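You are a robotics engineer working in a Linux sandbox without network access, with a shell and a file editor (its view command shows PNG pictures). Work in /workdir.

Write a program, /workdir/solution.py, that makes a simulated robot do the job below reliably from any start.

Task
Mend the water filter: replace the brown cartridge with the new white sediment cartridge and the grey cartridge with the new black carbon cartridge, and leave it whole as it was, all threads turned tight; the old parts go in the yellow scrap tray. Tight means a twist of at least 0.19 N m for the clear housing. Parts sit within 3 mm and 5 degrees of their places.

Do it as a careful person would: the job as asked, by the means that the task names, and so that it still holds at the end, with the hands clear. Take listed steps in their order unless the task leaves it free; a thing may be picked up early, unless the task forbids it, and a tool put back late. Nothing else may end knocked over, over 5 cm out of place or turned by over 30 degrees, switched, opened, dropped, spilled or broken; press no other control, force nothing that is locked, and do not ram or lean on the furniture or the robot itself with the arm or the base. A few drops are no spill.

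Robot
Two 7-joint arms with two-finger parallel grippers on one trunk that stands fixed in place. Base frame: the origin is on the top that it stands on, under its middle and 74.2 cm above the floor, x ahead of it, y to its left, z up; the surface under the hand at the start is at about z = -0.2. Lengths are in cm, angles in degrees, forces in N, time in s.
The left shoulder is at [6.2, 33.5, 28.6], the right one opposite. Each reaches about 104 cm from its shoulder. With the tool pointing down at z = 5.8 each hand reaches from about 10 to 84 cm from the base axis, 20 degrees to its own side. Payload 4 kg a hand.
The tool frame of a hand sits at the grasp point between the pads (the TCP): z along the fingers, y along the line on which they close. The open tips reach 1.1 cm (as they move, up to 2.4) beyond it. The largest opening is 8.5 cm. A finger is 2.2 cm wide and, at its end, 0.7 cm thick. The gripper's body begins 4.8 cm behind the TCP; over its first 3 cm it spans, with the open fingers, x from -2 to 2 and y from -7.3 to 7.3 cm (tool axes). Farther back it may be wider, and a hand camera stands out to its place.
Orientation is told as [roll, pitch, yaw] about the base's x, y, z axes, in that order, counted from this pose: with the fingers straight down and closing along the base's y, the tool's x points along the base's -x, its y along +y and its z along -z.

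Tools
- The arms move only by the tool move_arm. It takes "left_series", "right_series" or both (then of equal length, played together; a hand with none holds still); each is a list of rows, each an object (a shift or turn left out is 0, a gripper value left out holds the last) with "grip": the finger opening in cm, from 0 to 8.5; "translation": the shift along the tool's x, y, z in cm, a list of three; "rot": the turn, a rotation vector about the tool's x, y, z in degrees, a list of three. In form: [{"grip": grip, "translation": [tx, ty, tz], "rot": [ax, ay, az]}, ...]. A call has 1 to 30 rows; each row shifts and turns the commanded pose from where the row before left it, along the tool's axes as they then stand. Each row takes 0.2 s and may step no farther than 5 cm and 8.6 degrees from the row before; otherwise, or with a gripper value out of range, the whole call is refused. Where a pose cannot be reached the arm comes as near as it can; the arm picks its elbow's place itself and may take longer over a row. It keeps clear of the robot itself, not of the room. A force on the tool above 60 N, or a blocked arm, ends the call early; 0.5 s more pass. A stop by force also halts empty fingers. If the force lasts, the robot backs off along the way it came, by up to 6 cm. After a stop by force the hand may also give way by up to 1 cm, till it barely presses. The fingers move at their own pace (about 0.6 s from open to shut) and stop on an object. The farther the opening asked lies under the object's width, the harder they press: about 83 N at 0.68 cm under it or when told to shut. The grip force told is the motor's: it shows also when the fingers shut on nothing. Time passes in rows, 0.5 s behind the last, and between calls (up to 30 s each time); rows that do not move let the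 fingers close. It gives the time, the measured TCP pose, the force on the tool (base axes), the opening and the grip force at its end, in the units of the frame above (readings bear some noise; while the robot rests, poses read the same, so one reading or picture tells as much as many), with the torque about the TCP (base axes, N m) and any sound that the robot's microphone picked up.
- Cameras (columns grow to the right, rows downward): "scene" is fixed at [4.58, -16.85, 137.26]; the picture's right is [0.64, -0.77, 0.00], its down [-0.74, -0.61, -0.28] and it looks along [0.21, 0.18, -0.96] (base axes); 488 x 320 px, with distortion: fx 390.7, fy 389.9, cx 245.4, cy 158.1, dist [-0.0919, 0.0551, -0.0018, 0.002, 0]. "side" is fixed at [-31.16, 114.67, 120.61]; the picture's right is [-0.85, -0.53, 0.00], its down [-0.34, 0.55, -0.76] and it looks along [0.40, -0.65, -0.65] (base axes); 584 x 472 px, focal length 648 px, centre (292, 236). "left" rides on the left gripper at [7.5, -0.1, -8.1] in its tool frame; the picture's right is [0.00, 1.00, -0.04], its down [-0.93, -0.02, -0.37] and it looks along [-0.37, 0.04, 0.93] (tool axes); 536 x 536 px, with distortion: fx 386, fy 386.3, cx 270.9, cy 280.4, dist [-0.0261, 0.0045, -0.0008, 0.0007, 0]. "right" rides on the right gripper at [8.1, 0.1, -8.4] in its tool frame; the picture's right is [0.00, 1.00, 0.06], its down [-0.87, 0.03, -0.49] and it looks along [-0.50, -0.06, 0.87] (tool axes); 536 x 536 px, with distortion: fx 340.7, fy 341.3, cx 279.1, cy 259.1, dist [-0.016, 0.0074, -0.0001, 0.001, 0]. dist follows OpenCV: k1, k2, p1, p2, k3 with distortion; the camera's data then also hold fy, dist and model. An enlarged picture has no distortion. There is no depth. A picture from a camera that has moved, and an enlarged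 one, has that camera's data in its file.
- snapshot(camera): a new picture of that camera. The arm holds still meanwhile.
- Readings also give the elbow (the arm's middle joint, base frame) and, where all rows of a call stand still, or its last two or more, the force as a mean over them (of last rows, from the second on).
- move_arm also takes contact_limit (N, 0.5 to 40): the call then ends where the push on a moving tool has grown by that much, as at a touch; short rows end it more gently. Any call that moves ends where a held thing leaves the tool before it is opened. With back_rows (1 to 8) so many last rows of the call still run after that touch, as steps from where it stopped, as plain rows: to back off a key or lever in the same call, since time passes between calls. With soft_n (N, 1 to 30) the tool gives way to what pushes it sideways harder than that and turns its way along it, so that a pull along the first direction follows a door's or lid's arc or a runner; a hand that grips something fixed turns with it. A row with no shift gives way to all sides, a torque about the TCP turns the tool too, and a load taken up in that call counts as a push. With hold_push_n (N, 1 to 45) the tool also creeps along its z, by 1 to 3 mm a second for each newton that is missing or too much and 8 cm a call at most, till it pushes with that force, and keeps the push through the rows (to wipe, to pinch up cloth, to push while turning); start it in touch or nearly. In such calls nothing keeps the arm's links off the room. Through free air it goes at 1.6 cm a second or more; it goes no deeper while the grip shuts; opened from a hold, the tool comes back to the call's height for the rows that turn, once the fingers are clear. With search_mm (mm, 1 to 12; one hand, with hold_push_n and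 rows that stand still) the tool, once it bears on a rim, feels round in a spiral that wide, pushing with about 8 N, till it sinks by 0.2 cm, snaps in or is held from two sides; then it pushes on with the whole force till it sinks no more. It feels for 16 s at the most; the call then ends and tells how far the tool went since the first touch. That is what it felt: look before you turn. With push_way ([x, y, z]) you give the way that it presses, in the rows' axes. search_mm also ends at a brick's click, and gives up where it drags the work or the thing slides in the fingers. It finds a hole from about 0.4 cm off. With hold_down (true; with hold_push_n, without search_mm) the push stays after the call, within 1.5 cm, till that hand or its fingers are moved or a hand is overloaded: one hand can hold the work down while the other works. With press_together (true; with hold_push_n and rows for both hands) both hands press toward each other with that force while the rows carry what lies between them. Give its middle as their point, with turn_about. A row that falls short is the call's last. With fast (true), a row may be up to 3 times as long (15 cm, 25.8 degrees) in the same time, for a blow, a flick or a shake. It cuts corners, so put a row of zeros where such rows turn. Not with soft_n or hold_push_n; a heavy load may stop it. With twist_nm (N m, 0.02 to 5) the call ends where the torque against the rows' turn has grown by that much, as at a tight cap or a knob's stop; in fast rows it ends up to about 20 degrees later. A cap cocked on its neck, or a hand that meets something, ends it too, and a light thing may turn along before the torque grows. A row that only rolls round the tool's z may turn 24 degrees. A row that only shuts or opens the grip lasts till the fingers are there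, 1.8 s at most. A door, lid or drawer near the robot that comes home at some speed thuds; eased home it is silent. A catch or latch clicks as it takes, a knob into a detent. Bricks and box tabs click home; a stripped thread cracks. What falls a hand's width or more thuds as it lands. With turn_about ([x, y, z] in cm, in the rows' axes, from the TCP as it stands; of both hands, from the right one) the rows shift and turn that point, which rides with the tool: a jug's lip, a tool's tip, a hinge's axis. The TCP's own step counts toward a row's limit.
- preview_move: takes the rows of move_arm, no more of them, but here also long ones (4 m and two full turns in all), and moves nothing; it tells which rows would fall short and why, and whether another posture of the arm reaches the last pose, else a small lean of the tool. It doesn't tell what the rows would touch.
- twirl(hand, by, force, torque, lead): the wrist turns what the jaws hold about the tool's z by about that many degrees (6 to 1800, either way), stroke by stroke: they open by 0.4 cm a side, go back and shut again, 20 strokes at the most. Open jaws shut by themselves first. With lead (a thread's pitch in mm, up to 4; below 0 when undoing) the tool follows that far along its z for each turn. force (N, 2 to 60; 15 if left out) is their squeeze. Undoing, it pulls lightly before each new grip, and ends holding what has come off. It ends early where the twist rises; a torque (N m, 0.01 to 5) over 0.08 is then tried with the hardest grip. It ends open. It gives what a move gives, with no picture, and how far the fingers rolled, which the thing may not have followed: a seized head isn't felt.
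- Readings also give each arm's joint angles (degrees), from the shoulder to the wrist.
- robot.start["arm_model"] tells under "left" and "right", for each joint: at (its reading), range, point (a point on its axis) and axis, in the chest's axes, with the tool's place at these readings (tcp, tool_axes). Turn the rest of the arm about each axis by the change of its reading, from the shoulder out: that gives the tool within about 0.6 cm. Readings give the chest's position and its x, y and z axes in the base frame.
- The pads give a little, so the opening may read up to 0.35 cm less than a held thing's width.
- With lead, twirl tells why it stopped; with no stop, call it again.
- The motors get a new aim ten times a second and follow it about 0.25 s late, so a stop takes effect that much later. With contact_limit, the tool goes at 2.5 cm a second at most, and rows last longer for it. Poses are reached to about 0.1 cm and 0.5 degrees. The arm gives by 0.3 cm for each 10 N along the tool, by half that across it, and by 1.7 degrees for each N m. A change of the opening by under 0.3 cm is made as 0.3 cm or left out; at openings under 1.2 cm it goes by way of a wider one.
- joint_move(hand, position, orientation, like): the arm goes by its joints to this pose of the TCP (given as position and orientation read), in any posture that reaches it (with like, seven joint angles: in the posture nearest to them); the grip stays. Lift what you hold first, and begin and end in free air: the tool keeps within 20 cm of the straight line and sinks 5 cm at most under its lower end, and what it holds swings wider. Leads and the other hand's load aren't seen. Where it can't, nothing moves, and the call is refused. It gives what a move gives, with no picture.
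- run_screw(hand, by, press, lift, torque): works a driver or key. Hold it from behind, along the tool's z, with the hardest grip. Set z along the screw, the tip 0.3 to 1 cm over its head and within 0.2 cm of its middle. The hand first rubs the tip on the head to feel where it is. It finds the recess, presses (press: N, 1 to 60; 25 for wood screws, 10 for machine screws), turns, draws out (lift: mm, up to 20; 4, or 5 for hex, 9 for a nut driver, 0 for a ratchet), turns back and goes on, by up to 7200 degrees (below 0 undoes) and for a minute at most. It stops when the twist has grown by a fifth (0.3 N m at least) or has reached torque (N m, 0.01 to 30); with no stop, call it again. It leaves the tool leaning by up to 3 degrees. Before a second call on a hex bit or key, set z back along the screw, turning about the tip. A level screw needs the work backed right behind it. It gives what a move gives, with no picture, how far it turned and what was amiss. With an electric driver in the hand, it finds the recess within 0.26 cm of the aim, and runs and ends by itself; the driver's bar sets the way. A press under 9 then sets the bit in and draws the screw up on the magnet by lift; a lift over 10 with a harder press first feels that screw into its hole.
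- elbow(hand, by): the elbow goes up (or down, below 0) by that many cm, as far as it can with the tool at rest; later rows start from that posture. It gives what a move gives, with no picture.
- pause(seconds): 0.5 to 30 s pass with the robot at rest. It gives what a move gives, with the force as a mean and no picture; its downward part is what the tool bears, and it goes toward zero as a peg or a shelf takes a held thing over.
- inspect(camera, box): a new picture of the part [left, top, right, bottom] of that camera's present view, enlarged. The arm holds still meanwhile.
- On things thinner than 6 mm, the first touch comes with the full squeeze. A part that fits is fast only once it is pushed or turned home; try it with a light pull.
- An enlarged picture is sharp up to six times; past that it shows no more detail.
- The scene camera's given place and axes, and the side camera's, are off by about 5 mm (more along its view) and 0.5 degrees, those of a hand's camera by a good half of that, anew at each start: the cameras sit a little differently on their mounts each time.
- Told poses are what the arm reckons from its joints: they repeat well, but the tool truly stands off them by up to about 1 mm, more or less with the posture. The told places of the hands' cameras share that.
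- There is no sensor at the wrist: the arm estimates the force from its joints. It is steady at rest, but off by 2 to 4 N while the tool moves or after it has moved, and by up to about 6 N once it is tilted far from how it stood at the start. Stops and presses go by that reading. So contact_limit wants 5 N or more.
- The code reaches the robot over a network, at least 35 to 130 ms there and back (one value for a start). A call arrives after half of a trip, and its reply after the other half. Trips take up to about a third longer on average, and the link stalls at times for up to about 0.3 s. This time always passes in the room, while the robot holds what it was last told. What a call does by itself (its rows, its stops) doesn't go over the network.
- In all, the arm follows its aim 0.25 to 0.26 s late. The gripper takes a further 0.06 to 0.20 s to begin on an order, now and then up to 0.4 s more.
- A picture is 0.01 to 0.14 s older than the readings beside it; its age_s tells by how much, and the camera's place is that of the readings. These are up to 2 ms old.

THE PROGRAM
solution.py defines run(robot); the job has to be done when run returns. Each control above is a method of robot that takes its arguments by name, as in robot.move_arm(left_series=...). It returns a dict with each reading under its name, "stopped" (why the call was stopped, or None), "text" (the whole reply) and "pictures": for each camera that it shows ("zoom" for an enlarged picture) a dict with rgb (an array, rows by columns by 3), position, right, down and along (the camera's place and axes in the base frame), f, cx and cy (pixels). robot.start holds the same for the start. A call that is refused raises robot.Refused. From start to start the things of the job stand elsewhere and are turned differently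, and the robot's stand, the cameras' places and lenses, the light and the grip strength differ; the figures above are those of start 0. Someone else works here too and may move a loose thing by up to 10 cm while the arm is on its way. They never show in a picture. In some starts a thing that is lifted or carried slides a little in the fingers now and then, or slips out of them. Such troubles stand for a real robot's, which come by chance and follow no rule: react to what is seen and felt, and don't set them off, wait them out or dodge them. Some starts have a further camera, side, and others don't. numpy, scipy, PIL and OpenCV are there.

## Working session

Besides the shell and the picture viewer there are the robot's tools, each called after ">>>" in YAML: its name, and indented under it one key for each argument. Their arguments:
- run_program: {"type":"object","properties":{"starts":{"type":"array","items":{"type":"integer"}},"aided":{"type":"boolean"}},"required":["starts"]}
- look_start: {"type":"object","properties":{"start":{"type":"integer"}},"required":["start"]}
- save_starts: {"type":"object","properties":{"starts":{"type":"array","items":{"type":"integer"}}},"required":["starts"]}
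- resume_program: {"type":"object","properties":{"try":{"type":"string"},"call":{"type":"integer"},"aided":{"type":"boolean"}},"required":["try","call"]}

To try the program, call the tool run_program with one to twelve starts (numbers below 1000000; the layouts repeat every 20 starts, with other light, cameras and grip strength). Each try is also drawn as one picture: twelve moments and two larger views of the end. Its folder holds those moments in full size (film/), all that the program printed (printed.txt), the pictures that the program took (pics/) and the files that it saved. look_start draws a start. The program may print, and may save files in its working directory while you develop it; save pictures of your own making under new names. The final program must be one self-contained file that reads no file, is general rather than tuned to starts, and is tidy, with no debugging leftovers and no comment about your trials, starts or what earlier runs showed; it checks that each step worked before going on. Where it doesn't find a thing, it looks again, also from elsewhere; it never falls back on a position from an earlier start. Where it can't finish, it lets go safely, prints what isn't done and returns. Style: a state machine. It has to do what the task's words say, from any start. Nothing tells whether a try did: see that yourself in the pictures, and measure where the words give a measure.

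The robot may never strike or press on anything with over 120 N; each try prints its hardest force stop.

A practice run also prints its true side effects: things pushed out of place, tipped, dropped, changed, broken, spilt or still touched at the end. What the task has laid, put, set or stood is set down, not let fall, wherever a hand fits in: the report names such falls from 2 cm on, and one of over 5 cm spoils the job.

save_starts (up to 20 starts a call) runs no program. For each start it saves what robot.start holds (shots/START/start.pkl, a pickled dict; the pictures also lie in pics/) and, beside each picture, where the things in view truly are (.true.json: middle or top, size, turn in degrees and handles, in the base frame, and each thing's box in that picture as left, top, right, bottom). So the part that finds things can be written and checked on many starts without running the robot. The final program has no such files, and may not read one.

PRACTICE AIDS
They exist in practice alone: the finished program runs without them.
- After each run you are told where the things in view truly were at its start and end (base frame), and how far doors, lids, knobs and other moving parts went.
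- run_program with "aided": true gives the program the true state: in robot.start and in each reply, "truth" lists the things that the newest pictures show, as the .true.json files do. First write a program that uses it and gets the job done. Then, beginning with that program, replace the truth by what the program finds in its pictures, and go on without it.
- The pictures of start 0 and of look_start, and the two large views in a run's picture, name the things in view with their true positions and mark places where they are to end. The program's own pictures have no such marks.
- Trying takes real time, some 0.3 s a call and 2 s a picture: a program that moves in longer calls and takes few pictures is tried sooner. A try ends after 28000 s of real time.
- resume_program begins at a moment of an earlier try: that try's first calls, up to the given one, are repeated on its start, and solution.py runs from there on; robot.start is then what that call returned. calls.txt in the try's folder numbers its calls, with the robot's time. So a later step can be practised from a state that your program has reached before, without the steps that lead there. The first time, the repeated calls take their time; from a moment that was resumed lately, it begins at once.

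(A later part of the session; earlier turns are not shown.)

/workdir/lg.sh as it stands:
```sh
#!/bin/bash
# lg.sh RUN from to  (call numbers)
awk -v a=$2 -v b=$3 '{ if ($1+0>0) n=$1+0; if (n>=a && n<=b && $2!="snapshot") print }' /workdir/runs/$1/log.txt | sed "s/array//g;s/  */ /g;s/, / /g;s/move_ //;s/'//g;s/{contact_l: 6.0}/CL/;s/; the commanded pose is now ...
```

>>> run_program:
  starts: [0,3]
  aided: true

```text
start 0: the program ran to its end; ended at 148 s after 50 calls; force stops 0; side effects: wf base is still touched; picture: runs/015_start0/film.png
truly, at the start (base frame, cm): white sediment cartridge middle [32.7, 34.4, 5.2], turned -34.0 degrees; black carbon cartridge middle [51.3, 29.2, 4.2], turned -144.0 degrees; blue end cap middle [36.8, 7.7, 14.2], turned -87.0 degrees; clear housing middle [36.8, 7.7, 10.5], turned 164.0 degrees; blue end cap middle [37.3, -2.5, 14.2], turned -87.0 degrees; clear housing middle [37.3, -2.5, 10.4], turned -18.0 degrees; brown cartridge middle [36.8, 7.7, 8.9], turned -87.0 degrees; grey cartridge middle [37.3, -2.5, 8.9], turned -87.0 degrees; scrap top [30.2, -20.8, 1.2], turned 71.0 degrees; water filter leaflet middle [55.3, 0.5, 13.1], turned -94.0 degrees; water filter base middle [37.1, 1.5, 7.7], turned -87.0 degrees; yellow scrap tray middle [30.2, -20.8, 2.0], turned 71.0 degrees; grey board middle [30.7, 3.5, 0.3], turned -94.0 degrees
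truly, at the end (base frame, cm): white sediment cartridge middle [32.7, 34.4, 5.2], turned -34.0 degrees; black carbon cartridge middle [51.3, 29.2, 4.2], turned -144.0 degrees; blue end cap middle [36.8, 7.7, 14.2], turned -87.0 degrees; clear housing middle [36.8, 7.7, 10.5], turned 164.0 degrees; blue end cap middle [37.3, -2.5, 14.2], turned -87.0 degrees; clear housing middle [37.3, -2.5, 10.4], turned -18.0 degrees; brown cartridge middle [36.8, 7.7, 8.9], turned -87.0 degrees; grey cartridge middle [37.3, -2.5, 8.9], turned -87.0 degrees; scrap top [30.2, -20.8, 1.2], turned 71.0 degrees; water filter base middle [37.1, 1.6, 7.7], turned -87.0 degrees; grey board middle [30.7, 3.5, 0.3], turned -94.0 degrees; water filter leaflet middle [55.3, 0.5, 13.1], turned -94.0 degrees; yellow scrap tray middle [30.2, -20.8, 2.0], turned 71.0 degrees
real 146 calls 50

start 3: the program ran to its end; ended at 196 s after 142 calls; force stops 0; side effects: wf base is still touched; wf housing0 is still touched; picture: runs/015_start3/film.png
truly, at the start (base frame, cm): white sediment cartridge middle [29.6, 15.2, 4.9], turned -73.0 degrees; black carbon cartridge middle [42.1, 26.1, 4.9], turned 143.0 degrees; blue end cap middle [36.6, -0.1, 14.0], turned -87.0 degrees; clear housing middle [36.6, -0.1, 10.3], turned 164.0 degrees; blue end cap middle [37.1, -10.3, 14.0], turned -87.0 degrees; clear housing middle [37.1, -10.3, 10.2], turned 135.0 degrees; brown cartridge middle [36.6, -0.1, 8.6], turned -87.0 degrees; grey cartridge middle [37.1, -10.3, 8.6], turned -87.0 degrees; scrap top [30.6, -32.4, 0.9], turned 94.0 degrees; water filter leaflet middle [57.1, 0.5, 12.8], turned -91.0 degrees; yellow scrap tray middle [30.6, -32.4, 1.8], turned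 94.0 degrees; water filter base middle [36.9, -6.3, 7.4], turned -87.0 degrees; grey board middle [30.9, -4.1, 0.0], turned -89.0 degrees
truly, at the end (base frame, cm): white sediment cartridge middle [29.7, 14.7, 4.9], turned -74.0 degrees; black carbon cartridge middle [42.2, 25.6, 4.9], turned 143.0 degrees; blue end cap middle [36.4, -0.2, 14.0], turned -72.0 degrees; clear housing middle [36.4, -0.2, 12.7], turned -67.0 degrees; blue end cap middle [39.5, -10.0, 14.0], turned -72.0 degrees; clear housing middle [39.5, -10.0, 10.2], turned 150.0 degrees; brown cartridge middle [36.5, -0.2, 8.6], turned -69.0 degrees; grey cartridge middle [39.5, -10.0, 8.6], turned -72.0 degrees; scrap top [30.5, -32.9, 0.9], turned 94.0 degrees; water filter base middle [38.3, -6.1, 7.4], turned -72.0 degrees; grey board middle [30.9, -4.6, 0.0], turned -90.0 degrees; water filter leaflet middle [57.1, 0.5, 12.8], turned -91.0 degrees; yellow scrap tray middle [30.5, -32.9, 1.8], turned 94.0 degrees
real 428 calls 142
```

```bash
cd /workdir && ./lg.sh 015_start0 3 200 | sed 's/Tz.* j3/j3/' | awk '/^\[/{printf " E%s",$0;next}{printf "\n%s",$0}' | sed -E '/hold|pause/!s/ \[[^]]*\] \[[^]]*\] F \[[^]]*\]//' | tr '\n' '|' | sed 's/ROLL/\nROLL/g;s/HOLD/\nHOLD/g'; echo; ./lg.sh 015_start3 50 300 | grep -E "TRU|TRY|stopped|SETB|hold_p" | sed 's/Tz.* j7//;s/the force on.*//' | cut -c1-150
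```

```text
|3 t20 joint l 0 j3 1 j7 36 |4 t22 joint l 0 j3 -2 j7 72 |5 t25 l 8 j3 91 j7 -27  E[ 5.7 5.21 60.19]|6 t27 l 8 j3 -21 j7 65  E[17.51 28.8 68.77]|7 t30 l 8 j3 76 j7 -39  E[ 6.9 11.7 64.91]|8 t33 l 8 j3 -38 j7 58  E[19.92 31.02 68.31]|9 t34 elbow l 0 j3 -24 j7 64 [left hand out of reach approached as far as the arm can: row 1] E[17.79 29.09 68.83]|
ROLL 0 8|10 t36 joint l 0 j3 -3 j7 71 |11 t40 l 18 j3 22 j7 -64  E[13.09 23.49 68.88]|12 t44 l 18 j3 -4 j7 71  E[15.7 26.61 69. ]|13 t49 l 18 j3 23 j7 -64  E[12.92 23.2 68.91]|14 t53 l 18 j3 -3 j7 71  E[15.61 26.4 69. ]|15 t54 elbow l 0 j3 -3 j7 71 [left hand out of reach approached as far as the arm can: row 1] E[15.52 26.38 69. ]|
ROLL -75 12|16 t58 joint l 0 j3 0 j7 -3 |17 t62 l 12 j3 24 j7 -140  E[12.98 23.09 68.91]|18 t64 l 12 j3 -1 j7 -3  E[15.38 26.22 69. ]|19 t68 l 12 j3 23 j7 -140  E[13.01 23.39 69. ]|20 t71 l 12 j3 -2 j7 -4  E[15.61 26.3 69.02]|21 t72 elbow l 0 j3 -2 j7 -4 [left hand out of reach approached as far as the arm can: row 1] E[15.49 26.29 69.03]|
ROLL 75 12|22 t80 joint l 0 j3 -2 j7 147 |23 t83 l 12 j3 24 j7 11  E[13. 23.09 68.89]|24 t86 l 12 j3 -1 j7 147  E[15.38 26.19 68.99]|25 t89 l 12 j3 23 j7 10  E[13.08 23.31 68.91]|26 t92 l 12 j3 -2 j7 146  E[15.49 26.4 69.1 ]|27 t93 elbow l 0 j3 -2 j7 146 [left hand out of reach approached as far as the arm can: row 1] E[15.5 26.4 69.01]|28 t98 joint l 0 j3 11 j7 74 |29 t102 joint l 0 j3 1 j7 0 |30 t104 r 1 j3 2 j7 0 |31 t108 joint r 0 j3 -2 j7 57 |32 t112 joint r 0 j3 -2 j7 114 |
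HOLD 1 {}|33 t114 r 7 j3 0 j7 100 |34 t117 r 12 {hold_push: 30} [32.71 3.34 6.6] [-49.0 -15.1 49.8] F [-6.0 -2.7 31.3] j3 0 j7 98 |35 t120 pause r 0 [32.71 3.34 6.6] [-49.0 -15.1 49.8] F [-5.9 -2.6 31.4] j3 0 j7 99  E[-5.9 -2.6 31.4] [32.71 3.34 6.6 ]|
HOLD 0.6 {}|36 t121 r 1 j3 -1 j7 99 |37 t122 r 1 j3 -1 j7 99 |38 t123 r 1 j3 -1 j7 99 |39 t126 r 12 {hold_push: 30} [32.54 3.49 6.57] [-49.8 -15.3 49.7] F [-3.1 -5.7 30.8] j3 -1 j7 98 |40 t130 pause r 0 [32.54 3.5 6.57] [-49.8 -15.3 49.7] F [-3.0 -5.6 30.7] j3 -1 j7 98  E[-3. -5.6 30.7] [32.54 3.5 6.57]|
HOLD 0.3 {}|41 t130 r 1 j3 -2 j7 99 |42 t131 r 1 j3 -1 j7 99 |43 t132 r 1 j3 -1 j7 99 |44 t135 r 12 {hold_push: 30} [32.28 3.61 6.54] [-50.1 -15.6 49.9] F [5.1 -5.1 31.0] j3 -1 j7 97 |45 t139 pause r 0 [32.27 3.62 6.54] [-50.2 -15.5 49.8] F [5.0 -5.0 31.5] j3 -1 j7 97  E[ 5. -5. 31.5] [32.27 3.62 6.54]|
HOLD 1 {soft_n: 2}|46 t140 r 1 j3 -2 j7 98 |47 t140 r 1 j3 -2 j7 99 |48 t141 r 1 j3 -2 j7 99 |49 t144 r 12 {hold_push: 30} [32.7 3.42 6.5] [-52.4 -15.3 51.3] F [-3.6 1.2 30.7] j3 -1 j7 97 |50 t148 pause r 0 [32.7 3.42 6.5] [-52.4 -15.3 51.3] F [-3.5 1.1 30.6] j3 -1 j7 97  E[-3.5 1.1 30.6] [32.7 3.42 6.5 ]
 TRU off [-0. -0. 0.85] -51.0 0 deck [37.55 -5.7 4.19]
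 TRU up [-0.1 -0. 3.75] -51.0 1 deck [37.55 -5.7 4.19]
TRY 0.0 press
58 t116 r 19 CL [37.25 -0.51 15.86] [0.1 0.3 -59.8] F [-0.5 -0.8 -0.2]  30 stopped in row 9 (right hand): 
 TRU touch [-0. 0.1 0.95] -51.0 0 deck [37.55 -5.7 4.19]
61 t117 r 4 {hold_push: 10} [37.28 -0.5 15.85] [0.0 0.3 -59.9] F [-0.2 -0.5 10.8]  30 
 TRU press [0.1 0.1 0.95] -51.0 0 deck [37.55 -5.7 4.19]
 TRU open [-0.1 -0.1 0.65] -55.0 0 deck [37.55 -5.7 4.19]
68 t122 r 11 CL [37.13 -0.56 15.92] [-0.1 0.3 -59.8] F [-3.7 -1.2 0.1]  30 stopped in row 2 (right hand): 
70 t125 r 10 CL [37.29 -0.65 15.91] [0.1 0.3 -22.6] F [0.1 1.9 -1.4]  63 stopped in row 3 (right hand): 
 TRU up [-0. -0.04 0.65] -76.0 0 deck [38.33 -5.06 4.19]
TRY 0.2 press
78 t134 r 17 CL [36.96 -0.54 15.94] [-0.5 -0.4 -62.7] F [-1.2 0.0 0.2]  27 stopped in row 15 (right hand): 
 TRU touch [-0.01 -0.11 0.65] -76.0 0 deck [38.27 -4.75 4.19]
81 t135 r 4 {hold_push: 10} [36.95 -0.54 15.94] [-0.5 -0.4 -62.7] F [-2.2 -2.6 11.0]  27 
 TRU press [-0.01 -0.11 0.65] -76.0 0 deck [38.27 -4.75 4.19]
 TRU open [-0.01 -0.11 0.65] -76.0 0 deck [38.27 -4.75 4.19]
88 t140 r 11 CL [36.93 -0.56 15.99] [-0.4 -0.4 -62.6] F [-0.7 0.0 1.0]  27 stopped in row 3 (right hand): 
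 TRU up [0.19 0.19 2.65] -76.0 0 deck [38.07 -4.95 4.19]
TRY 0.35 press
96 t150 r 20 CL [37.21 -0.61 16.24] [-0.1 -0.5 -62.4] F [-0.7 1.7 0.0]  28 stopped in row 11 (right hand): 
 TRU touch [0.49 0.09 0.95] -76.0 0 deck [38.07 -4.95 4.19]
99 t151 r 4 {hold_push: 10} [37.24 -0.6 16.23] [-0.2 -0.5 -62.4] F [-0.2 -0.7 8.8]  28 
 TRU press [0.49 0.09 0.95] -76.0 0 deck [38.07 -4.95 4.19]
 TRU open [0.59 0.09 0.85] -76.0 2 deck [38.07 -4.95 4.19]
 TRU up [ 0.49 -0.11 2.25] -76.0 1 deck [38.07 -4.95 4.19]
TRY 0.2 turn
111 t161 r 19 CL [36.74 -0.61 16.05] [-0.1 -0.5 -62.3] F [-3.8 -0.4 2.3]  28 stopped in row 9 (right hand): 
 TRU touch [-0.01 -0.01 0.65] -76.0 0 deck [38.07 -4.95 4.19]
114 t163 r 5 {hold_push: 8} [36.32 -0.68 16.03] [-0.2 -0.6 -102.1] F [-11.0 -5.1 6.0]  -5 
 TRU fwd [-0.01 -0.01 0.65] -116.0 0 deck [38.07 -4.95 4.19]
117 t165 r 7 {hold_push: 8} [36.87 -0.51 16.06] [-0.2 -0.7 -52.7] F [-0.7 -0.9 5.8]  38 
 TRU turn [ 0.09 -0.01 0.65] -67.0 0 deck [38.07 -4.95 4.19]
 TRU open [-0.01 -0.01 0.65] -67.0 0 deck [38.07 -4.95 4.19]
 TRU up [ 0.09 -0.01 2.35] -67.0 0 deck [38.07 -4.95 4.19]
TRY 0.35 search
129 t174 r 19 CL [37.17 -0.43 16.36] [-0.2 -0.6 -52.7] F [-0.6 -0.1 0.7]  39 stopped in row 10 (right hand): 
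 TRU touch [0.49 0.09 0.95] -67.0 0 deck [37.97 -4.95 4.19]
132 t186 r 4 {hold_push: 8 search_mm: 4} [36.76 -0.58 16.09] [0.0 -0.8 -52.7] F [0.2 -0.4 0.5]  39 stopped in row 4 (right hand): it sank and bears ag
 TRU search [ 0.09 -0.11 0.65] -67.0 0 deck [37.97 -4.95 4.19]
 TRU open [ 0.09 -0.11 0.65] -67.0 0 deck [37.97 -4.95 4.19]
139 t190 r 10 CL [36.74 -0.54 16.17] [0.1 -0.7 -52.7] F [-1.5 0.7 -0.9]  39 stopped in row 3 (right hand): 
```

```bash
cd /workdir && ls && cat build.sh && wc -l src/*.py && cat src/a_head.py src/b_view.py
```

```text
__pycache__
brief.py
build.sh
dev.py
extra.py
hist.py
lg.sh
lib0.py
mo.py
mont.py
pics
pr.sh
quick.py
runs
shots
show_truth.py
solution.py
src
start0
t1.py
t2.py
t3.py
t4.py
t5.py
t6.py
t7.py
t7b.py
t8.py
vd.py
view
#!/bin/bash
# ./build.sh            -> final solution.py ;  ./build.sh dbg [names using truth]
cd /workdir; cat src/[a-y]_*.py > solution.py
if [ "$1" = dbg ]; then shift; echo "USE_TRUTH = '$*'.split()" >> solution.py; cat src/z_debug.py >> solution.py; [ -f extra.py ] && cat extra.py >> solution.py; fi
python3 -m py_compile solution.py && wc -l solution.py
  230 src/a_head.py
  119 src/b_view.py
  195 src/c_find.py
  192 src/d_arm.py
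   99 src/e_bench.py
  235 src/f_plan.py
  121 src/g_eyes.py
  367 src/h_job.py
  146 src/z_debug.py
 1704 total
"""Mend the water filter: swap both cartridges, scrap the old ones and close the filter again.

Lengths are in cm, angles in degrees and forces in N, in the base frame unless said otherwise.
"""
from collections import Counter
from copy import copy
from dataclasses import dataclass, replace
from enum import Enum, auto
from itertools import combinations, product

import cv2
import numpy as np
from scipy.optimize import least_squares
from scipy.spatial.distance import cdist
from scipy.spatial.transform import Rotation


@dataclass(frozen=True)
class Kind:
    """A kind of part, with its size at scale 1."""
    name: str
    colour: str
    radius: float
    height: float
    seat_level: float   # height of its foot over the deck when it is in place
    bite: float         # how far the fingertips go down its sides
    squeeze: float      # how far under its width the fingers are told to close
    reversible: bool    # whether either end may be up


HOUSING = Kind("clear housing", "clear", 2.65, 11.7, 0.0, 3.0, 0.9, False)
CAP = Kind("blue end cap", "blue", 1.46, 1.9, 8.8, 1.4, 0.9, False)
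BROWN = Kind("brown cartridge", "brown", 1.72, 8.8, 0.0, 3.0, 0.8, True)
GREY = replace(BROWN, name="grey cartridge", colour="grey")
WHITE = replace(BROWN, name="white sediment cartridge", colour="white")
BLACK = replace(BROWN, name="black carbon cartridge", colour="black")

# The filter's design at scale 1; its true scale is measured from the spacing of its seats.
SEAT_SPACING = 10.2
BASE_SIZE = np.array([22.4, 10.2, 3.7])
POST_RADIUS, POST_HEIGHT = 0.6, 10.1
RING_RADIUS, RING_HEIGHT = 2.25, 0.95
SPOUT_CENTRE, SPOUT_SIZE = np.array([12.3, 2.8, 3.9]), np.array([5.8, 1.0, 7.8])
THREAD_PITCH = 0.3

TRAY_SIDE, TRAY_HEIGHT, TRAY_FLOOR = 13.6, 2.5, 0.4
LEAFLET_WIDTH, LEAFLET_HEIGHT, LEAFLET_LEAN, LEAFLET_DEPTH = 42.0, 26.5, 13.5, 20.5
BOARD_THICKNESS = 1.0
MAST_FOOT = np.array([-2.0, 0.0, 0.0])

WIDE_OPEN = 8.5
TOUCH = 6.0                 # the force that counts as a touch
BRACE_FORCE = 30.0          # with which one hand holds the filter down
STROKE = 144.0              # one turn of the wrist at a housing
SEAL_TWIST = 0.3            # N m: the housing has met its seal
TIGHT_TWIST = 0.6           # N m: well over the 0.19 asked, as the reading is coarse

UP = np.array([0.0, 0.0, 1.0])
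ACROSS = np.array([0.0, 1.0, 0.0])
FINGERS_DOWN = np.diag([-1.0, 1.0, -1.0])


class Setback(Exception):
    """A step did not work out; the state machine takes stock and tries again."""


# ---------------------------------------------------------------- geometry

def unit(v):
    return v / np.maximum(np.linalg.norm(v, axis=-1, keepdims=True), 1e-9)


def heading(degrees):
    return np.array([np.cos(np.radians(degrees)), np.sin(np.radians(degrees)), 0.0])


def bearing(v):
    return float(np.degrees(np.arctan2(v[1], v[0])))


def level_distance(a, b):
    return float(np.hypot(a[0] - b[0], a[1] - b[1]))


def at_height(point, z):
    return np.array([point[0], point[1], z])


def turn(axis, degrees):
    """The rotation about an axis by an angle, or a stack of them for an array of angles."""
    return Rotation.from_rotvec(np.multiply.outer(np.radians(degrees), axis)).as_matrix()


def tool_axes(yaw, lean=0.0):
    """Tool axes with the fingers down, then tipped by `lean` about the line that they close on."""
    return turn(UP, yaw) @ FINGERS_DOWN @ turn(ACROSS, lean)


def angle_between(a, b):
    return float(np.degrees(np.arccos(np.clip(a @ b, -1, 1))))


@dataclass
class Pose:
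    """A position and axes, or a stack of them."""
    position: np.ndarray
    axes: np.ndarray

    @staticmethod
    def stack(poses):
        return Pose(np.array([pose.position for pose in poses]), np.array([pose.axes for pose in poses]))

    def __getitem__(self, index):
        return Pose(self.position[index], self.axes[index])

    def shifted(self, shift):
        return Pose(self.position + shift, self.axes)

    def raised(self, height):
        return self.shifted(UP * height)

    def turned(self, rotation, pivot):
        return Pose(pivot + rotation @ (self.position - pivot), rotation @ self.axes)

    def carry(self, points):
        """Points given in this pose's frame, in the base frame."""
        return self.position[..., None, :] + np.asarray(points) @ np.swapaxes(self.axes, -1, -2)


@dataclass
class Balls:
    centres: np.ndarray
    radii: np.ndarray

    def distance(self, points):
        centres = self.centres.reshape(-1, 3)
        gaps = cdist(points.reshape(-1, 3), centres) - np.resize(self.radii, len(centres))
        return gaps.min(1).reshape(points.shape[:-1])


def _box_distance(excess):
    return np.linalg.norm(np.maximum(excess, 0), axis=-1) + np.minimum(excess.max(axis=-1), 0)


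@dataclass
class Box:
    centre: np.ndarray
    axes: np.ndarray
    size: np.ndarray

    def distance(self, points):
        return _box_distance(np.abs((points - self.centre) @ self.axes) - np.asarray(self.size) / 2)

    def outline(self, _eye, grown=0.0):
        """The corners, which enclose its silhouette from anywhere."""
        corners = np.array(list(product((-1, 1), repeat=3))) * (np.asarray(self.size) / 2 + grown)
        return Pose(self.centre, self.axes).carry(corners)


@dataclass
class Cylinder:
    centre: np.ndarray
    axis: np.ndarray
    radius: float
    height: float

    @property
    def top(self):
        return self.centre + self.axis * self.height / 2

    @property
    def foot(self):
        return self.centre - self.axis * self.height / 2

    @property
    def upright(self):
        return abs(self.axis[2]) > 0.9

    @property
    def rise(self):
        """How far it reaches above, and below, its centre."""
        return abs(self.axis[2]) * self.height / 2 + np.hypot(*self.axis[:2]) * self.radius

    def distance(self, points):
        offset = points - self.centre
        along = offset @ self.axis
        across = np.linalg.norm(offset - along[..., None] * self.axis, axis=-1)
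        return _box_distance(np.stack([across - self.radius, np.abs(along) - self.height / 2], -1))

    def out_of(self, pose):
        """This cylinder, given in a pose's frame, in the base frame."""
        return replace(self, centre=pose.position + pose.axes @ self.centre, axis=pose.axes @ self.axis)

    def into(self, pose):
        return replace(self, centre=(self.centre - pose.position) @ pose.axes, axis=self.axis @ pose.axes)

    def outline(self, eye, grown=0.0, count=12):
        """Points round the silhouette seen from `eye`: foot arc, side, top arc, side.

        Centre and axis may be stacks of many poses.
        """
        radius, half = self.radius + grown, self.height / 2 + grown
        centre, axis = self.centre[..., None, :], self.axis[..., None, :]
        rise = np.sum((eye - centre) * axis, -1, keepdims=True)
        across = eye - centre - rise * axis + 1e-6
        facing = unit(across)
        sideways = np.cross(axis, facing)
        tangent = np.arccos(np.minimum(radius / np.linalg.norm(across, axis=-1, keepdims=True), 0.999))
        run = np.linspace(-1, 1, 2 * count + 1)[1::2, None]

        def point(angle, level):
            return centre + level * axis + radius * (np.cos(angle) * facing + np.sin(angle) * sideways)

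        def arc(end):
            far_side = np.pi + end * run * (np.pi - tangent)
            return point(np.where(rise * end > half, far_side, -end * run * tangent), end * half)

        return np.concatenate([arc(-1), point(tangent, run * half), arc(1), point(-tangent, -run * half)], -2)

    def circle(self, radius, count=24):
        """Points round a circle on the top face."""
        first = unit(np.cross(self.axis, [0.6, 0.8, 0.1]))
        angle = np.linspace(0, 2 * np.pi, count, endpoint=False)[:, None]
        return self.top + radius * (np.cos(angle) * first + np.sin(angle) * np.cross(self.axis, first))


def standing(foot, radius, height):
    return Cylinder(foot + UP * height / 2, UP, radius, height)


# ---------------------------------------------------------------- pictures

def ramp(value, low, high):
    return np.clip((value - low) / (high - low), 0, 1)


def fingertip(opening):
    """How far the fingertips reach beyond the TCP."""
    return float(np.sqrt(5.715 ** 2 - (opening / 2 - 0.49) ** 2) - 3.25)


class View:
    """A picture freed of lens distortion and colour cast, and the place it was taken from."""

    def __init__(self, picture, mount=None):
        self.focal = np.array([picture["f"], picture.get("fy", picture["f"])])
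        self.middle = np.array([picture["cx"], picture["cy"]]) - 0.5
        lens = np.array([[self.focal[0], 0, self.middle[0]], [0, self.focal[1], self.middle[1]], [0, 0, 1]])
        distortion = np.asarray(picture.get("dist", np.zeros(5)), float)
        rgb = cv2.undistort(np.asarray(picture["rgb"], np.float32) + 8, lens, distortion)
        self.shown = cv2.erode((rgb.min(-1) > 7).astype(np.uint8), np.ones((5, 5)), borderValue=0)
        self.log = np.log(np.maximum(cv2.GaussianBlur(rgb, (0, 0), 0.8), 8))
        cast = np.zeros(3, np.float32)
        pixels = self.log[::4, ::4].reshape(-1, 3)
        for spread in (0.35, 0.2, 0.15):
            grey = pixels[(np.ptp(pixels - cast, axis=1) < spread) & (pixels.mean(1) > 4.3)]
            if len(grey) > 300:
                cast = np.median(grey - grey.mean(1, keepdims=True), 0)
        self.log -= cast
        self.rgb = np.exp(self.log)
        self.told_origin = np.asarray(picture["position"], float)
        self.told_axes = np.column_stack([picture["right"], picture["down"], picture["along"]])
        self.mount = np.zeros(6) if mount is None else mount
        self._colours = {}

    @property
    def origin(self):
        return self.told_origin + self.told_axes @ self.mount[:3]

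    @property
    def axes(self):
        return self.told_axes @ cv2.Rodrigues(np.radians(self.mount[3:]))[0]

    def project(self, points):
        local = (points - self.origin) @ self.axes
        return local[..., :2] / np.maximum(local[..., 2:], 0.1) * self.focal + self.middle

    def sample(self, image, pixels):
        flat = np.clip(pixels, -9, 9999).reshape(-1, 2).astype(np.float32)
        padded = np.concatenate([flat, np.zeros((256 - len(flat) % 256, 2), np.float32)])
        values = cv2.remap(image, padded.reshape(-1, 256, 2), None, cv2.INTER_LINEAR)
        return values.reshape(len(padded), -1)[:len(flat)].reshape(pixels.shape[:-1] + image.shape[2:])

    def shows(self, pixels):
        return self.sample(self.shown, pixels) > 0

    def look_up(self, colour, points):
        """How much of a colour there is at these points, and whether they are in view."""
        pixels = self.project(points)
        return self.sample(self.colour(colour), pixels), self.shows(pixels)

    def hide_balls(self, balls):
        for centre, radius in zip(balls.centres, balls.radii):
            depth = (centre - self.origin) @ self.axes[:, 2]
            if depth > radius + 2:
                column, row = self.project(centre)
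                cv2.circle(self.shown, (int(column), int(row)), int(radius / depth * self.focal[0]) + 2, 0, -1)

    def hide_hull(self, points):
        if np.all((points - self.origin) @ self.axes[:, 2] > -3):
            pixels = np.clip(self.project(points), -3e4, 3e4).astype(np.int32)
            cv2.fillConvexPoly(self.shown, cv2.convexHull(pixels), 0)

    def without(self, shapes, grown=0.2):
        """This view with some things blotted out."""
        view = copy(self)
        view.shown = self.shown.copy()
        for shape in shapes:
            view.hide_hull(shape.outline(self.origin, grown))
        return view

    def hide_fingers(self, pose, opening):
        tip, gap = fingertip(opening), opening / 2
        for side in (-1, 1):
            pad = [(x, side * (gap + y), tip + z) for x in (-1.3, 1.3) for y in (-0.15, 1.0) for z in (0.2, -4.0)]
            link = [(x, side * (gap + y), tip + z) for x in (-1.6, 1.6)
                    for y, z in ((0.9, -0.8), (0.4, -4.0), (0.4, -7.5), (4.2, -7.5), (3.8, -4.0))]
            for shape in (pad, link):
                self.hide_hull(pose.carry(shape))
        self.hide_hull(pose.carry(list(product((-3, 3), (-5, 5), (-4.8, -7)))))

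    def colour(self, name):
        """A map, from 0 to 1, of how well each pixel has the named colour."""
        if name not in self._colours:
            self._colours[name] = self._make_colour(name).astype(np.float32)
        return self._colours[name]

    def _make_colour(self, name):
        red, green, blue = np.moveaxis(self.log, -1, 0)
        light = self.log.mean(-1)
        if name == "blue":
            return ramp(np.minimum(0.6 * (blue - red), blue - green), 0.12, 0.42)
        if name == "green":
            return ramp(green - np.maximum(red, blue), 0.1, 0.35)
        if name == "yellow":
            return ramp(np.minimum(red, green) - blue, 0.6, 1.15) * ramp(light, 3.7, 4.0)
        if name == "neutral":
            return ramp(np.ptp(self.log, axis=-1), 0.38, 0.22)
        if name == "white":
            return self.colour("neutral") * ramp(light, 4.6, 5.4)
        if name == "black":
            return np.maximum(ramp(self.log.max(-1), 4.6, 4.0), self.colour("green"))
        if name == "brown":
            return ramp(red - blue, 0.0, 0.6)
        if name == "dark":
            return ramp(light, 5.4, 3.0)
        raise KeyError(name)
```

```bash
cd /workdir && cat src/c_find.py src/d_arm.py
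```

```text
# ---------------------------------------------------------------- finding things

def grid(centre, reach, step):
    span = np.arange(-reach, reach + step / 2, step)
    return np.asarray(centre, float) + np.array([(x, y, 0.0) for x in span for y in span])


def colour_share(views, colour, points):
    """The mean amount of a colour at each point over the views that show it, and their number."""
    values, shown = map(np.array, zip(*(view.look_up(colour, points) for view in views)))
    return (values * shown).sum(0) / np.maximum(shown.sum(0), 1), shown.sum(0)


def contrast(view, colour, inside, outside):
    """For stacks of point pairs across an outline: how much more colour lies inside, and the share in view."""
    (inner, inner_shown), (outer, outer_shown) = view.look_up(colour, inside), view.look_up(colour, outside)
    shown = inner_shown & outer_shown
    step = np.clip((inner - outer) / 0.3, -1, 1)
    return (step * shown).sum(-1) / np.maximum(shown.sum(-1), 1), shown.mean(-1)


def pooled(contrasts):
    """One score from several views; an outline that is hardly in view scores low."""
    scores, shares = map(np.array, zip(*contrasts))
    weights = shares ** 2
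    return (scores * weights).sum(0) / (weights.sum(0) + 0.3)


def outline_score(views, colour, shape):
    return pooled(contrast(view, colour, shape.outline(view.origin, -0.35, 7), shape.outline(view.origin, 0.5, 7))
                  for view in views)


def best_poses(views, colour, radius, height, centres, axes, most=4):
    """The best few distinct poses of a cylinder among all pairs of these centres and axes."""
    share, seen = colour_share(views, colour, centres)
    centres = centres[np.argsort(-share * np.minimum(seen, 2))[:60000 // len(axes)]]
    centres = centres[colour_share(views, colour, centres)[0] > 0.15]
    if not len(centres):
        return []
    stack = Cylinder(np.repeat(centres, len(axes), 0), np.tile(axes, (len(centres), 1)), radius, height)
    scores = outline_score(views, colour, stack)
    found = []
    while len(found) < most and scores.max() > 0.1:
        best = int(np.argmax(scores))
        found.append((float(scores[best]), Cylinder(stack.centre[best], stack.axis[best], radius, height)))
        scores[np.linalg.norm(stack.centre - stack.centre[best], axis=1) < 2 * radius] = 0
    return found


def find_edges(view, colour, curve, reach):
    """Where a colour ends, sought across a closed curve: the pixels, their normals and weights."""
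    pixels = view.project(curve)
    tangents = unit(np.roll(pixels, -1, 0) - np.roll(pixels, 1, 0))
    normals = tangents[:, ::-1] * [1, -1]
    normals *= np.sign(np.sum(normals * (pixels - pixels.mean(0))))
    span = max(3.0, reach * view.focal[0] / np.linalg.norm(curve.mean(0) - view.origin))
    offsets = np.arange(-round(span) - 4, round(span) + 4.25, 0.5)
    lines = pixels[:, None] + offsets[:, None] * normals[:, None]
    amount, rgb, shown = view.sample(view.colour(colour), lines), view.sample(view.rgb, lines), view.shows(lines)
    offsets = offsets[4:-4]
    fall = (amount[:, :-8] - amount[:, 8:]) * (shown[:, :-8] & shown[:, 8:])
    rough = np.argmax(fall * np.exp(-0.5 * (offsets / span) ** 2), 1)
    change = np.linalg.norm(rgb[:, 2:-6] - rgb[:, 6:-2], axis=-1)
    change *= np.abs(offsets - offsets[rough, None]) <= 2
    peak = np.maximum(change - 0.7 * change.max(1, keepdims=True), 0) + 1e-9
    exact = (peak * offsets).sum(1) / peak.sum(1)
    weights = ramp(fall[np.arange(len(fall)), rough], 0.04, 0.25) * view.shows(pixels)
    return pixels + exact[:, None] * normals, normals, weights


def fit_curves(curves, spreads, reaches=(0.7, 0.4, 0.2, 0.15)):
    """Shift a model until its curves lie on the pictures' edges.

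    `curves(change)` lists (view, colour, closed curve); `spreads` tells how far each entry of the
    change is expected to go. Returns the change and the share of the visible curves found.
    """
    spreads = np.asarray(spreads, float)
    change = np.zeros(len(spreads))
    for reach in reaches:
        edges = [find_edges(view, colour, curve, reach) for view, colour, curve in curves(change)]
        weights = np.concatenate([weight for _, _, weight in edges])

        def misses(trial):
            return np.concatenate([np.sum((view.project(curve) - pixels) * normals, 1)
                                   for (view, _, curve), (pixels, normals, _) in zip(curves(trial), edges)])

        def residuals(trial):
            miss, softness = misses(trial), 4 * reach
            softened = np.sign(miss) * softness * np.sqrt(np.log1p((miss / softness) ** 2))
            return np.concatenate([weights * softened, trial / spreads])

        change = least_squares(residuals, change, x_scale=spreads, diff_step=None, max_nfev=12).x
    shown = sum(view.shows(view.project(curve)).sum() for view, _, curve in curves(change))
    return change, float(np.sum((weights > 0.3) & (np.abs(misses(change)) < 2)) / max(shown, 12))


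def find_seated_caps(views):
    """The two blue caps inside the housings, or None."""
    places = grid([42, 0, 0], 36, 0.6)
    centres = np.concatenate([places + UP * z for z in np.arange(13.0, 17.6, 0.75)])
    found = best_poses(views, "blue", 1.6, 2.0, centres, UP[None], most=6)
    pairs = [(one + other, a, b) for (one, a), (other, b) in combinations(found, 2)
             if min(one, other) > 0.35 and 8.8 < level_distance(a.centre, b.centre) < 13
             and abs(a.centre[2] - b.centre[2]) < 1.6]
    return max(pairs, key=lambda pair: pair[0])[1:] if pairs else None


def fit_seated_caps(views, caps, mounts=()):
    """Refine both caps' places together, and with them the errors of the given camera mounts."""
    known = [mount.copy() for mount in mounts]

    def shapes(change):
        for index, mount in enumerate(mounts):
            mount[:] = known[index] + change[6 + 6 * index:12 + 6 * index]
        z = np.mean([cap.centre[2] for cap in caps]) + change[4]
        centres = [at_height(cap.centre[:2] + change[2 * i:2 * i + 2], z) for i, cap in enumerate(caps)]
        scale = level_distance(*centres) / SEAT_SPACING
        return [Cylinder(centre, UP, CAP.radius * scale + change[5], CAP.height * scale) for centre in centres]

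    def curves(change):
        return [(view, "blue", cap.outline(view.origin)) for cap in shapes(change) for view in views]

    change, support = fit_curves(curves, [0.6] * 5 + [0.05] + [0.3] * 6 * len(mounts))
    return shapes(change), support


def find_tray(views, floor, around, reach):
    """The yellow tray as a box, or None."""
    rim = floor + TRAY_HEIGHT
    run = np.linspace(-0.8, 0.8, 7)
    square = np.array([point for t in run for point in ((t, -1, 0), (t, 1, 0), (-1, t, 0), (1, t, 0))])
    centres = grid(at_height(around, rim - 0.5), reach, 0.7)
    share, seen = colour_share(views, "yellow", centres)
    centres = centres[np.argsort(-share * np.minimum(seen, 2))[:700]]
    best = (0.45, None, None)
    for yaw in range(0, 90, 5):
        edge = square @ turn(UP, yaw).T
        inside, outside = (centres[:, None] + edge * (TRAY_SIDE / 2 + margin) for margin in (-1.0, 1.0))
        scores = pooled(contrast(view, "yellow", inside, outside) for view in views)
        if scores.max() > best[0]:
            best = (scores.max(), centres[scores > scores.max() - 0.02].mean(0), yaw)
    _, centre, yaw = best
    if centre is None:
        return None
    return Box(at_height(centre, floor + TRAY_HEIGHT / 2), turn(UP, yaw), (TRAY_SIDE, TRAY_SIDE, TRAY_HEIGHT))


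def find_leaflet(views, table, deck, shoulders):
    """The leaning leaflet and the wall behind it as boxes, or None."""
    slope = np.array([LEAFLET_LEAN, 0, LEAFLET_HEIGHT])
    half = LEAFLET_WIDTH / 2
    inside = [slope * 0.03 + (0, y, 0) for y in np.linspace(1 - half, half - 1, 16)]
    outside = [(-0.8, y, 0) for y in np.linspace(1 - half, half - 1, 16)]
    for side, share in product((-1, 1), np.linspace(0.04, 0.5, 8)):
        inside.append(slope * share + (0, side * (half - 0.8), 0))
        outside.append(slope * share + (0, side * (half + 0.8), 0))
    shifts = np.array(list(product(np.arange(4, 24, 0.8), np.arange(-16, 16, 0.8), [0])))
    best = (0.3, None, None)
    for side, skew in product((90, -90), range(-32, 33, 2)):
        axes = turn(UP, bearing(deck.axes[:, 0]) + side + skew)
        feet = at_height(deck.position, table) + shifts @ axes.T
        inner, outer = (feet[:, None] + np.array(points) @ axes.T for points in (inside, outside))
        scores = pooled(contrast(view, "white", inner, outer) for view in views)
        if scores.max() > best[0]:
            best = (scores.max(), feet[np.argmax(scores)], axes)
    if best[1] is None:
        return None
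    foot, axes = best[1:]
    sheet = axes @ turn(ACROSS, np.degrees(np.arctan2(LEAFLET_LEAN, LEAFLET_HEIGHT)))
    wall = max(LEAFLET_DEPTH, *((shoulder - foot) @ axes[:, 0] + 9.5 for shoulder in shoulders))
    return [Box(foot + axes @ slope / 2 + sheet[:, 0], sheet, (3, LEAFLET_WIDTH + 1, np.linalg.norm(slope) + 1)),
            Box(foot + axes[:, 0] * (wall + 20), axes, (40, 300, 300))]


def find_clear_ground(views, deck, board):
    """Points of the board, and of the table beside it, with plain ground all round them."""
    reach = 36
    points = grid(at_height(deck.position, board - BOARD_THICKNESS / 2), reach, 1.0)
    pixels = [view.project(points) for view in views]
    logs = np.array([view.sample(view.log, place) for view, place in zip(views, pixels)])
    hidden = ~np.array([view.shows(place) for view, place in zip(views, pixels)])
    tints = np.ma.array(logs - 0.8 * logs.mean(-1, keepdims=True), mask=np.repeat(hidden[..., None], 3, -1))
    tints = np.ma.median(tints, 0).filled(9)
    off_base = np.linalg.norm(points - deck.position, axis=1)
    on_board = np.linalg.norm(tints - np.median(tints[(off_base < 20) & (np.ptp(tints, axis=1) < 0.2) & (tints[:, 0] < 9)], 0), axis=1) < 0.16
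    on_table = np.linalg.norm(tints - np.median(tints[~on_board & (tints[:, 0] < 9)], 0), axis=1) < 0.2
    disc = cv2.getStructuringElement(cv2.MORPH_ELLIPSE, (9, 9))
    spots = []
    for ground, level in ((on_board, board), (on_table & ~on_board, board - BOARD_THICKNESS)):
        clear = cv2.erode(ground.reshape(2 * reach + 1, -1).astype(np.uint8), disc, borderValue=0).ravel() > 0
        spots.append(points[clear & (points[:, 0] > 15)] * [1, 1, 0] + UP * level)
    return np.concatenate(spots)


# ---------------------------------------------------------------- the arms

class Link:
    """The robot's controls, and its newest readings."""

    def __init__(self, robot):
        self.robot = robot
        self.readings = dict(robot.start)

    def call(self, control, **arguments):
        try:
            reply = getattr(self.robot, control)(**arguments)
        except self.robot.Refused as refusal:
            raise Setback(f"the robot refused a call ({refusal})") from refusal
        self.readings.update(reply)
        return reply

    def picture(self, camera):
        return self.call("snapshot", camera=camera)["pictures"][camera]


def hand_balls(opening):
    """Rows of (x, y, z, radius) that enclose a hand with a little to spare, in the tool frame."""
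    tip, gap = fingertip(opening), opening / 2
    half = [(x, gap + 0.35, tip - back, 0.65) for x in (-0.55, 0.55) for back in (0.6, 1.6)]
    half += [(0, gap + 0.9, tip - 2.9, 1.4), (0, gap + 1.6, tip - 4.5, 1.9),
             (0, 5.3, -6.2, 2.3), (0, 2.2, -6.4, 2.3), (5.5, 2.5, -17, 3.6)]
    middle = [(0, 0, -9.5, 4.4), (0, 0, -14, 4.9), (0, 0, -19, 5.2), (0, 0, -25, 5.6),
              (8, 0, -8.5, 3.3), (5, 0, -11, 3.0)]
    return np.array(half + [(x, -y, z, radius) for x, y, z, radius in half] + middle)


class Arm:
    """One arm: its geometry with the elbow up, its moves, and the part that it holds."""

    def __init__(self, link, side):
        self.link, self.side = link, side
        self.sign = 1 if side == "left" else -1
        model = link.readings["arm_model"][side]
        points = np.array([*model["point"], model["tcp"]]) + link.readings["chest position"]
        self.shoulder = at_height(points[0], points[1][2])
        self.lengths = np.linalg.norm(np.diff(points[1::2], axis=0), axis=1)
        self.limits = np.array(model["range"]) + np.outer([5, 5, 5, 1.5, 5, 3, 8], [1, -1])
        self.limits[3, 0], self.limits[5, 0] = 25, 12
        self.mount = np.zeros(6)
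        self.part = None
        self.load = None

    def reading(self, name):
        return np.array(self.link.readings[f"{self.side}_{name}"], float)

    @property
    def pose(self):
        axes = Rotation.from_euler("xyz", self.reading("orientation"), degrees=True).as_matrix()
        return Pose(self.reading("position"), axes @ FINGERS_DOWN)

    @property
    def joints(self):
        return self.reading("joint angles")

    @property
    def opening(self):
        return float(self.reading("width"))

    @property
    def squeezing(self):
        return self.reading("grip_force") > 6

    @property
    def held(self):
        """The held part's shape in the base frame."""
        return self.load.out_of(self.pose)

    def solve(self, pose):
        """The joint angles that reach a pose with the elbow straight up."""
        upper, fore, hand = self.lengths
        x, y, z = np.moveaxis(pose.position - hand * pose.axes[..., 2] - self.shoulder, -1, 0)
        swing = np.arctan2(y, x)
        bend = np.arccos(np.clip((x * x + y * y + z * z - upper ** 2 - fore ** 2) / (2 * upper * fore), -1, 1))
        pitch = np.arctan2(np.hypot(x, y), z) - np.arctan2(fore * np.sin(bend), upper + fore * np.cos(bend))
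        forearm = turn(UP, np.degrees(swing)) @ turn(ACROSS, np.degrees(pitch + bend))
        wrist = np.swapaxes(forearm, -1, -2) @ pose.axes
        twist = np.arctan2(wrist[..., 1, 2], wrist[..., 0, 2])
        nod = np.arccos(np.clip(wrist[..., 2, 2], -1, 1))
        roll = np.arctan2(-wrist[..., 2, 1], wrist[..., 2, 0])
        sign = self.sign
        return np.degrees(np.stack([-sign * swing, pitch, 0 * pitch, bend, sign * twist, nod, sign * roll], -1))

    def reaches(self, joints):
        return np.all((joints > self.limits[:, 0]) & (joints < self.limits[:, 1]), -1)

    def chain(self, joints):
        """The elbow, the wrist and the tool's pose at these joint angles."""
        upper, fore, hand = self.lengths
        q, sign = np.moveaxis(joints, -1, 0), self.sign
        axes = turn(UP, -sign * q[0]) @ turn(ACROSS, q[1])
        elbow = self.shoulder + upper * axes[..., 2]
        axes = axes @ turn(UP, sign * q[2]) @ turn(ACROSS, q[3])
        wrist = elbow + fore * axes[..., 2]
        axes = axes @ turn(UP, sign * q[4]) @ turn(ACROSS, q[5]) @ turn(UP, sign * q[6] + 180)
        return elbow, wrist, Pose(wrist + hand * axes[..., 2], axes)

    def balls(self, joints, opening, load=None):
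        """Balls that enclose the arm, its hand and a load at these joint angles."""
        elbow, wrist, pose = self.chain(joints)
        local = hand_balls(opening)
        if load is not None:
            span = max(load.height / 2 - 0.8 * load.radius, 0)
            local = np.vstack([local] + [(*(load.centre + load.axis * along), 1.2 * load.radius)
                                         for along in np.linspace(-span, span, 4)])
        links = [end + (elbow - end) * share for end in (wrist, self.shoulder) for share in np.linspace(0, 1, 6)]
        return Balls(np.concatenate([pose.carry(local[:, :3]), np.stack(links, -2)], -2),
                     np.concatenate([local[:, 3], np.full(len(links), 7.0)]))

    @property
    def body(self):
        return self.balls(self.joints, self.opening)

    def act(self, control, **arguments):
        """Make a call; returns why it stopped early, if it did."""
        stopped = self.link.call(control, **arguments)["stopped"]
        if self.part and not self.squeezing:
            self.link.call("pause", seconds=0.5)
            if not self.squeezing:
                part = self.give_up_part(Place.LOST)
                raise Setback(f"the {part.kind.name} slipped out of the fingers")
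        return stopped

    def give_up_part(self, place):
        """Note that the held part has left the hand."""
        part = self.part
        part.shape, part.place = self.held, place
        self.part = self.load = None
        return part

    def play(self, rows, **options):
        for first in range(0, len(rows), 30):
            stopped = self.act("move_arm", **{f"{self.side}_series": rows[first:first + 30]}, **options)
            if stopped:
                return stopped
        return None

    def move(self, goal, step=2.0, **options):
        """Go straight to a pose in rows of that length."""
        start = self.pose
        shift = goal.position - start.position
        spin = Rotation.from_matrix(start.axes.T @ goal.axes).as_rotvec(degrees=True)
        count = int(np.ceil(max(np.linalg.norm(shift) / step, np.linalg.norm(spin) / 6, 1)))
        rows = []
        for index in range(count):
            axes = start.axes @ Rotation.from_rotvec(spin * index / count, degrees=True).as_matrix()
            rows.append({"translation": (shift @ axes / count).tolist(), "rot": (spin / count).tolist()})
        return self.play(rows, **options)

    def glide(self, goal):
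        """Go straight to a pose through free air, and correct what is left."""
        for _ in range(3):
            if self.move(goal):
                raise Setback("the hand was stopped on its way")
            probes = [(0, 0, 0), (0, 0, 8)]
            if np.linalg.norm(self.pose.carry(probes) - goal.carry(probes), axis=1).max() < 0.12:
                break

    def swing(self, goal):
        """Go to a pose by the joints, which also brings the elbow back up."""
        angles = Rotation.from_matrix(goal.axes @ FINGERS_DOWN).as_euler("xyz", degrees=True)
        if self.act("joint_move", hand=self.side, position=goal.position.tolist(), orientation=angles.tolist(),
                    like=self.solve(goal).tolist()):
            raise Setback("the arm was stopped on its way")

    def feel(self, goal, step=0.5):
        """Go slowly toward a pose; returns whether something was touched on the way."""
        return bool(self.move(goal, step, contact_limit=TOUCH))

    def roll(self, degrees, step, lead=0.0, **options):
        """Turn about the tool's z, following a thread of that pitch."""
        count = int(np.ceil(abs(degrees) / step))
        row = {"rot": [0, 0, degrees / count], "translation": [0, 0, lead * degrees / count / 360]}
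        return self.play([row] * count, **options)

    def press(self, force, rows=8, **options):
        """Push with a force; returns whether something snapped home."""
        self.play([{}] * rows, hold_push_n=force, **options)
        return self.heard("snap")

    def heard(self, sound):
        return any("heard" in line and sound in line for line in self.link.readings["text"].splitlines())

    def grip(self, opening):
        self.play([{"grip": float(np.clip(opening, 0, WIDE_OPEN))}])
```

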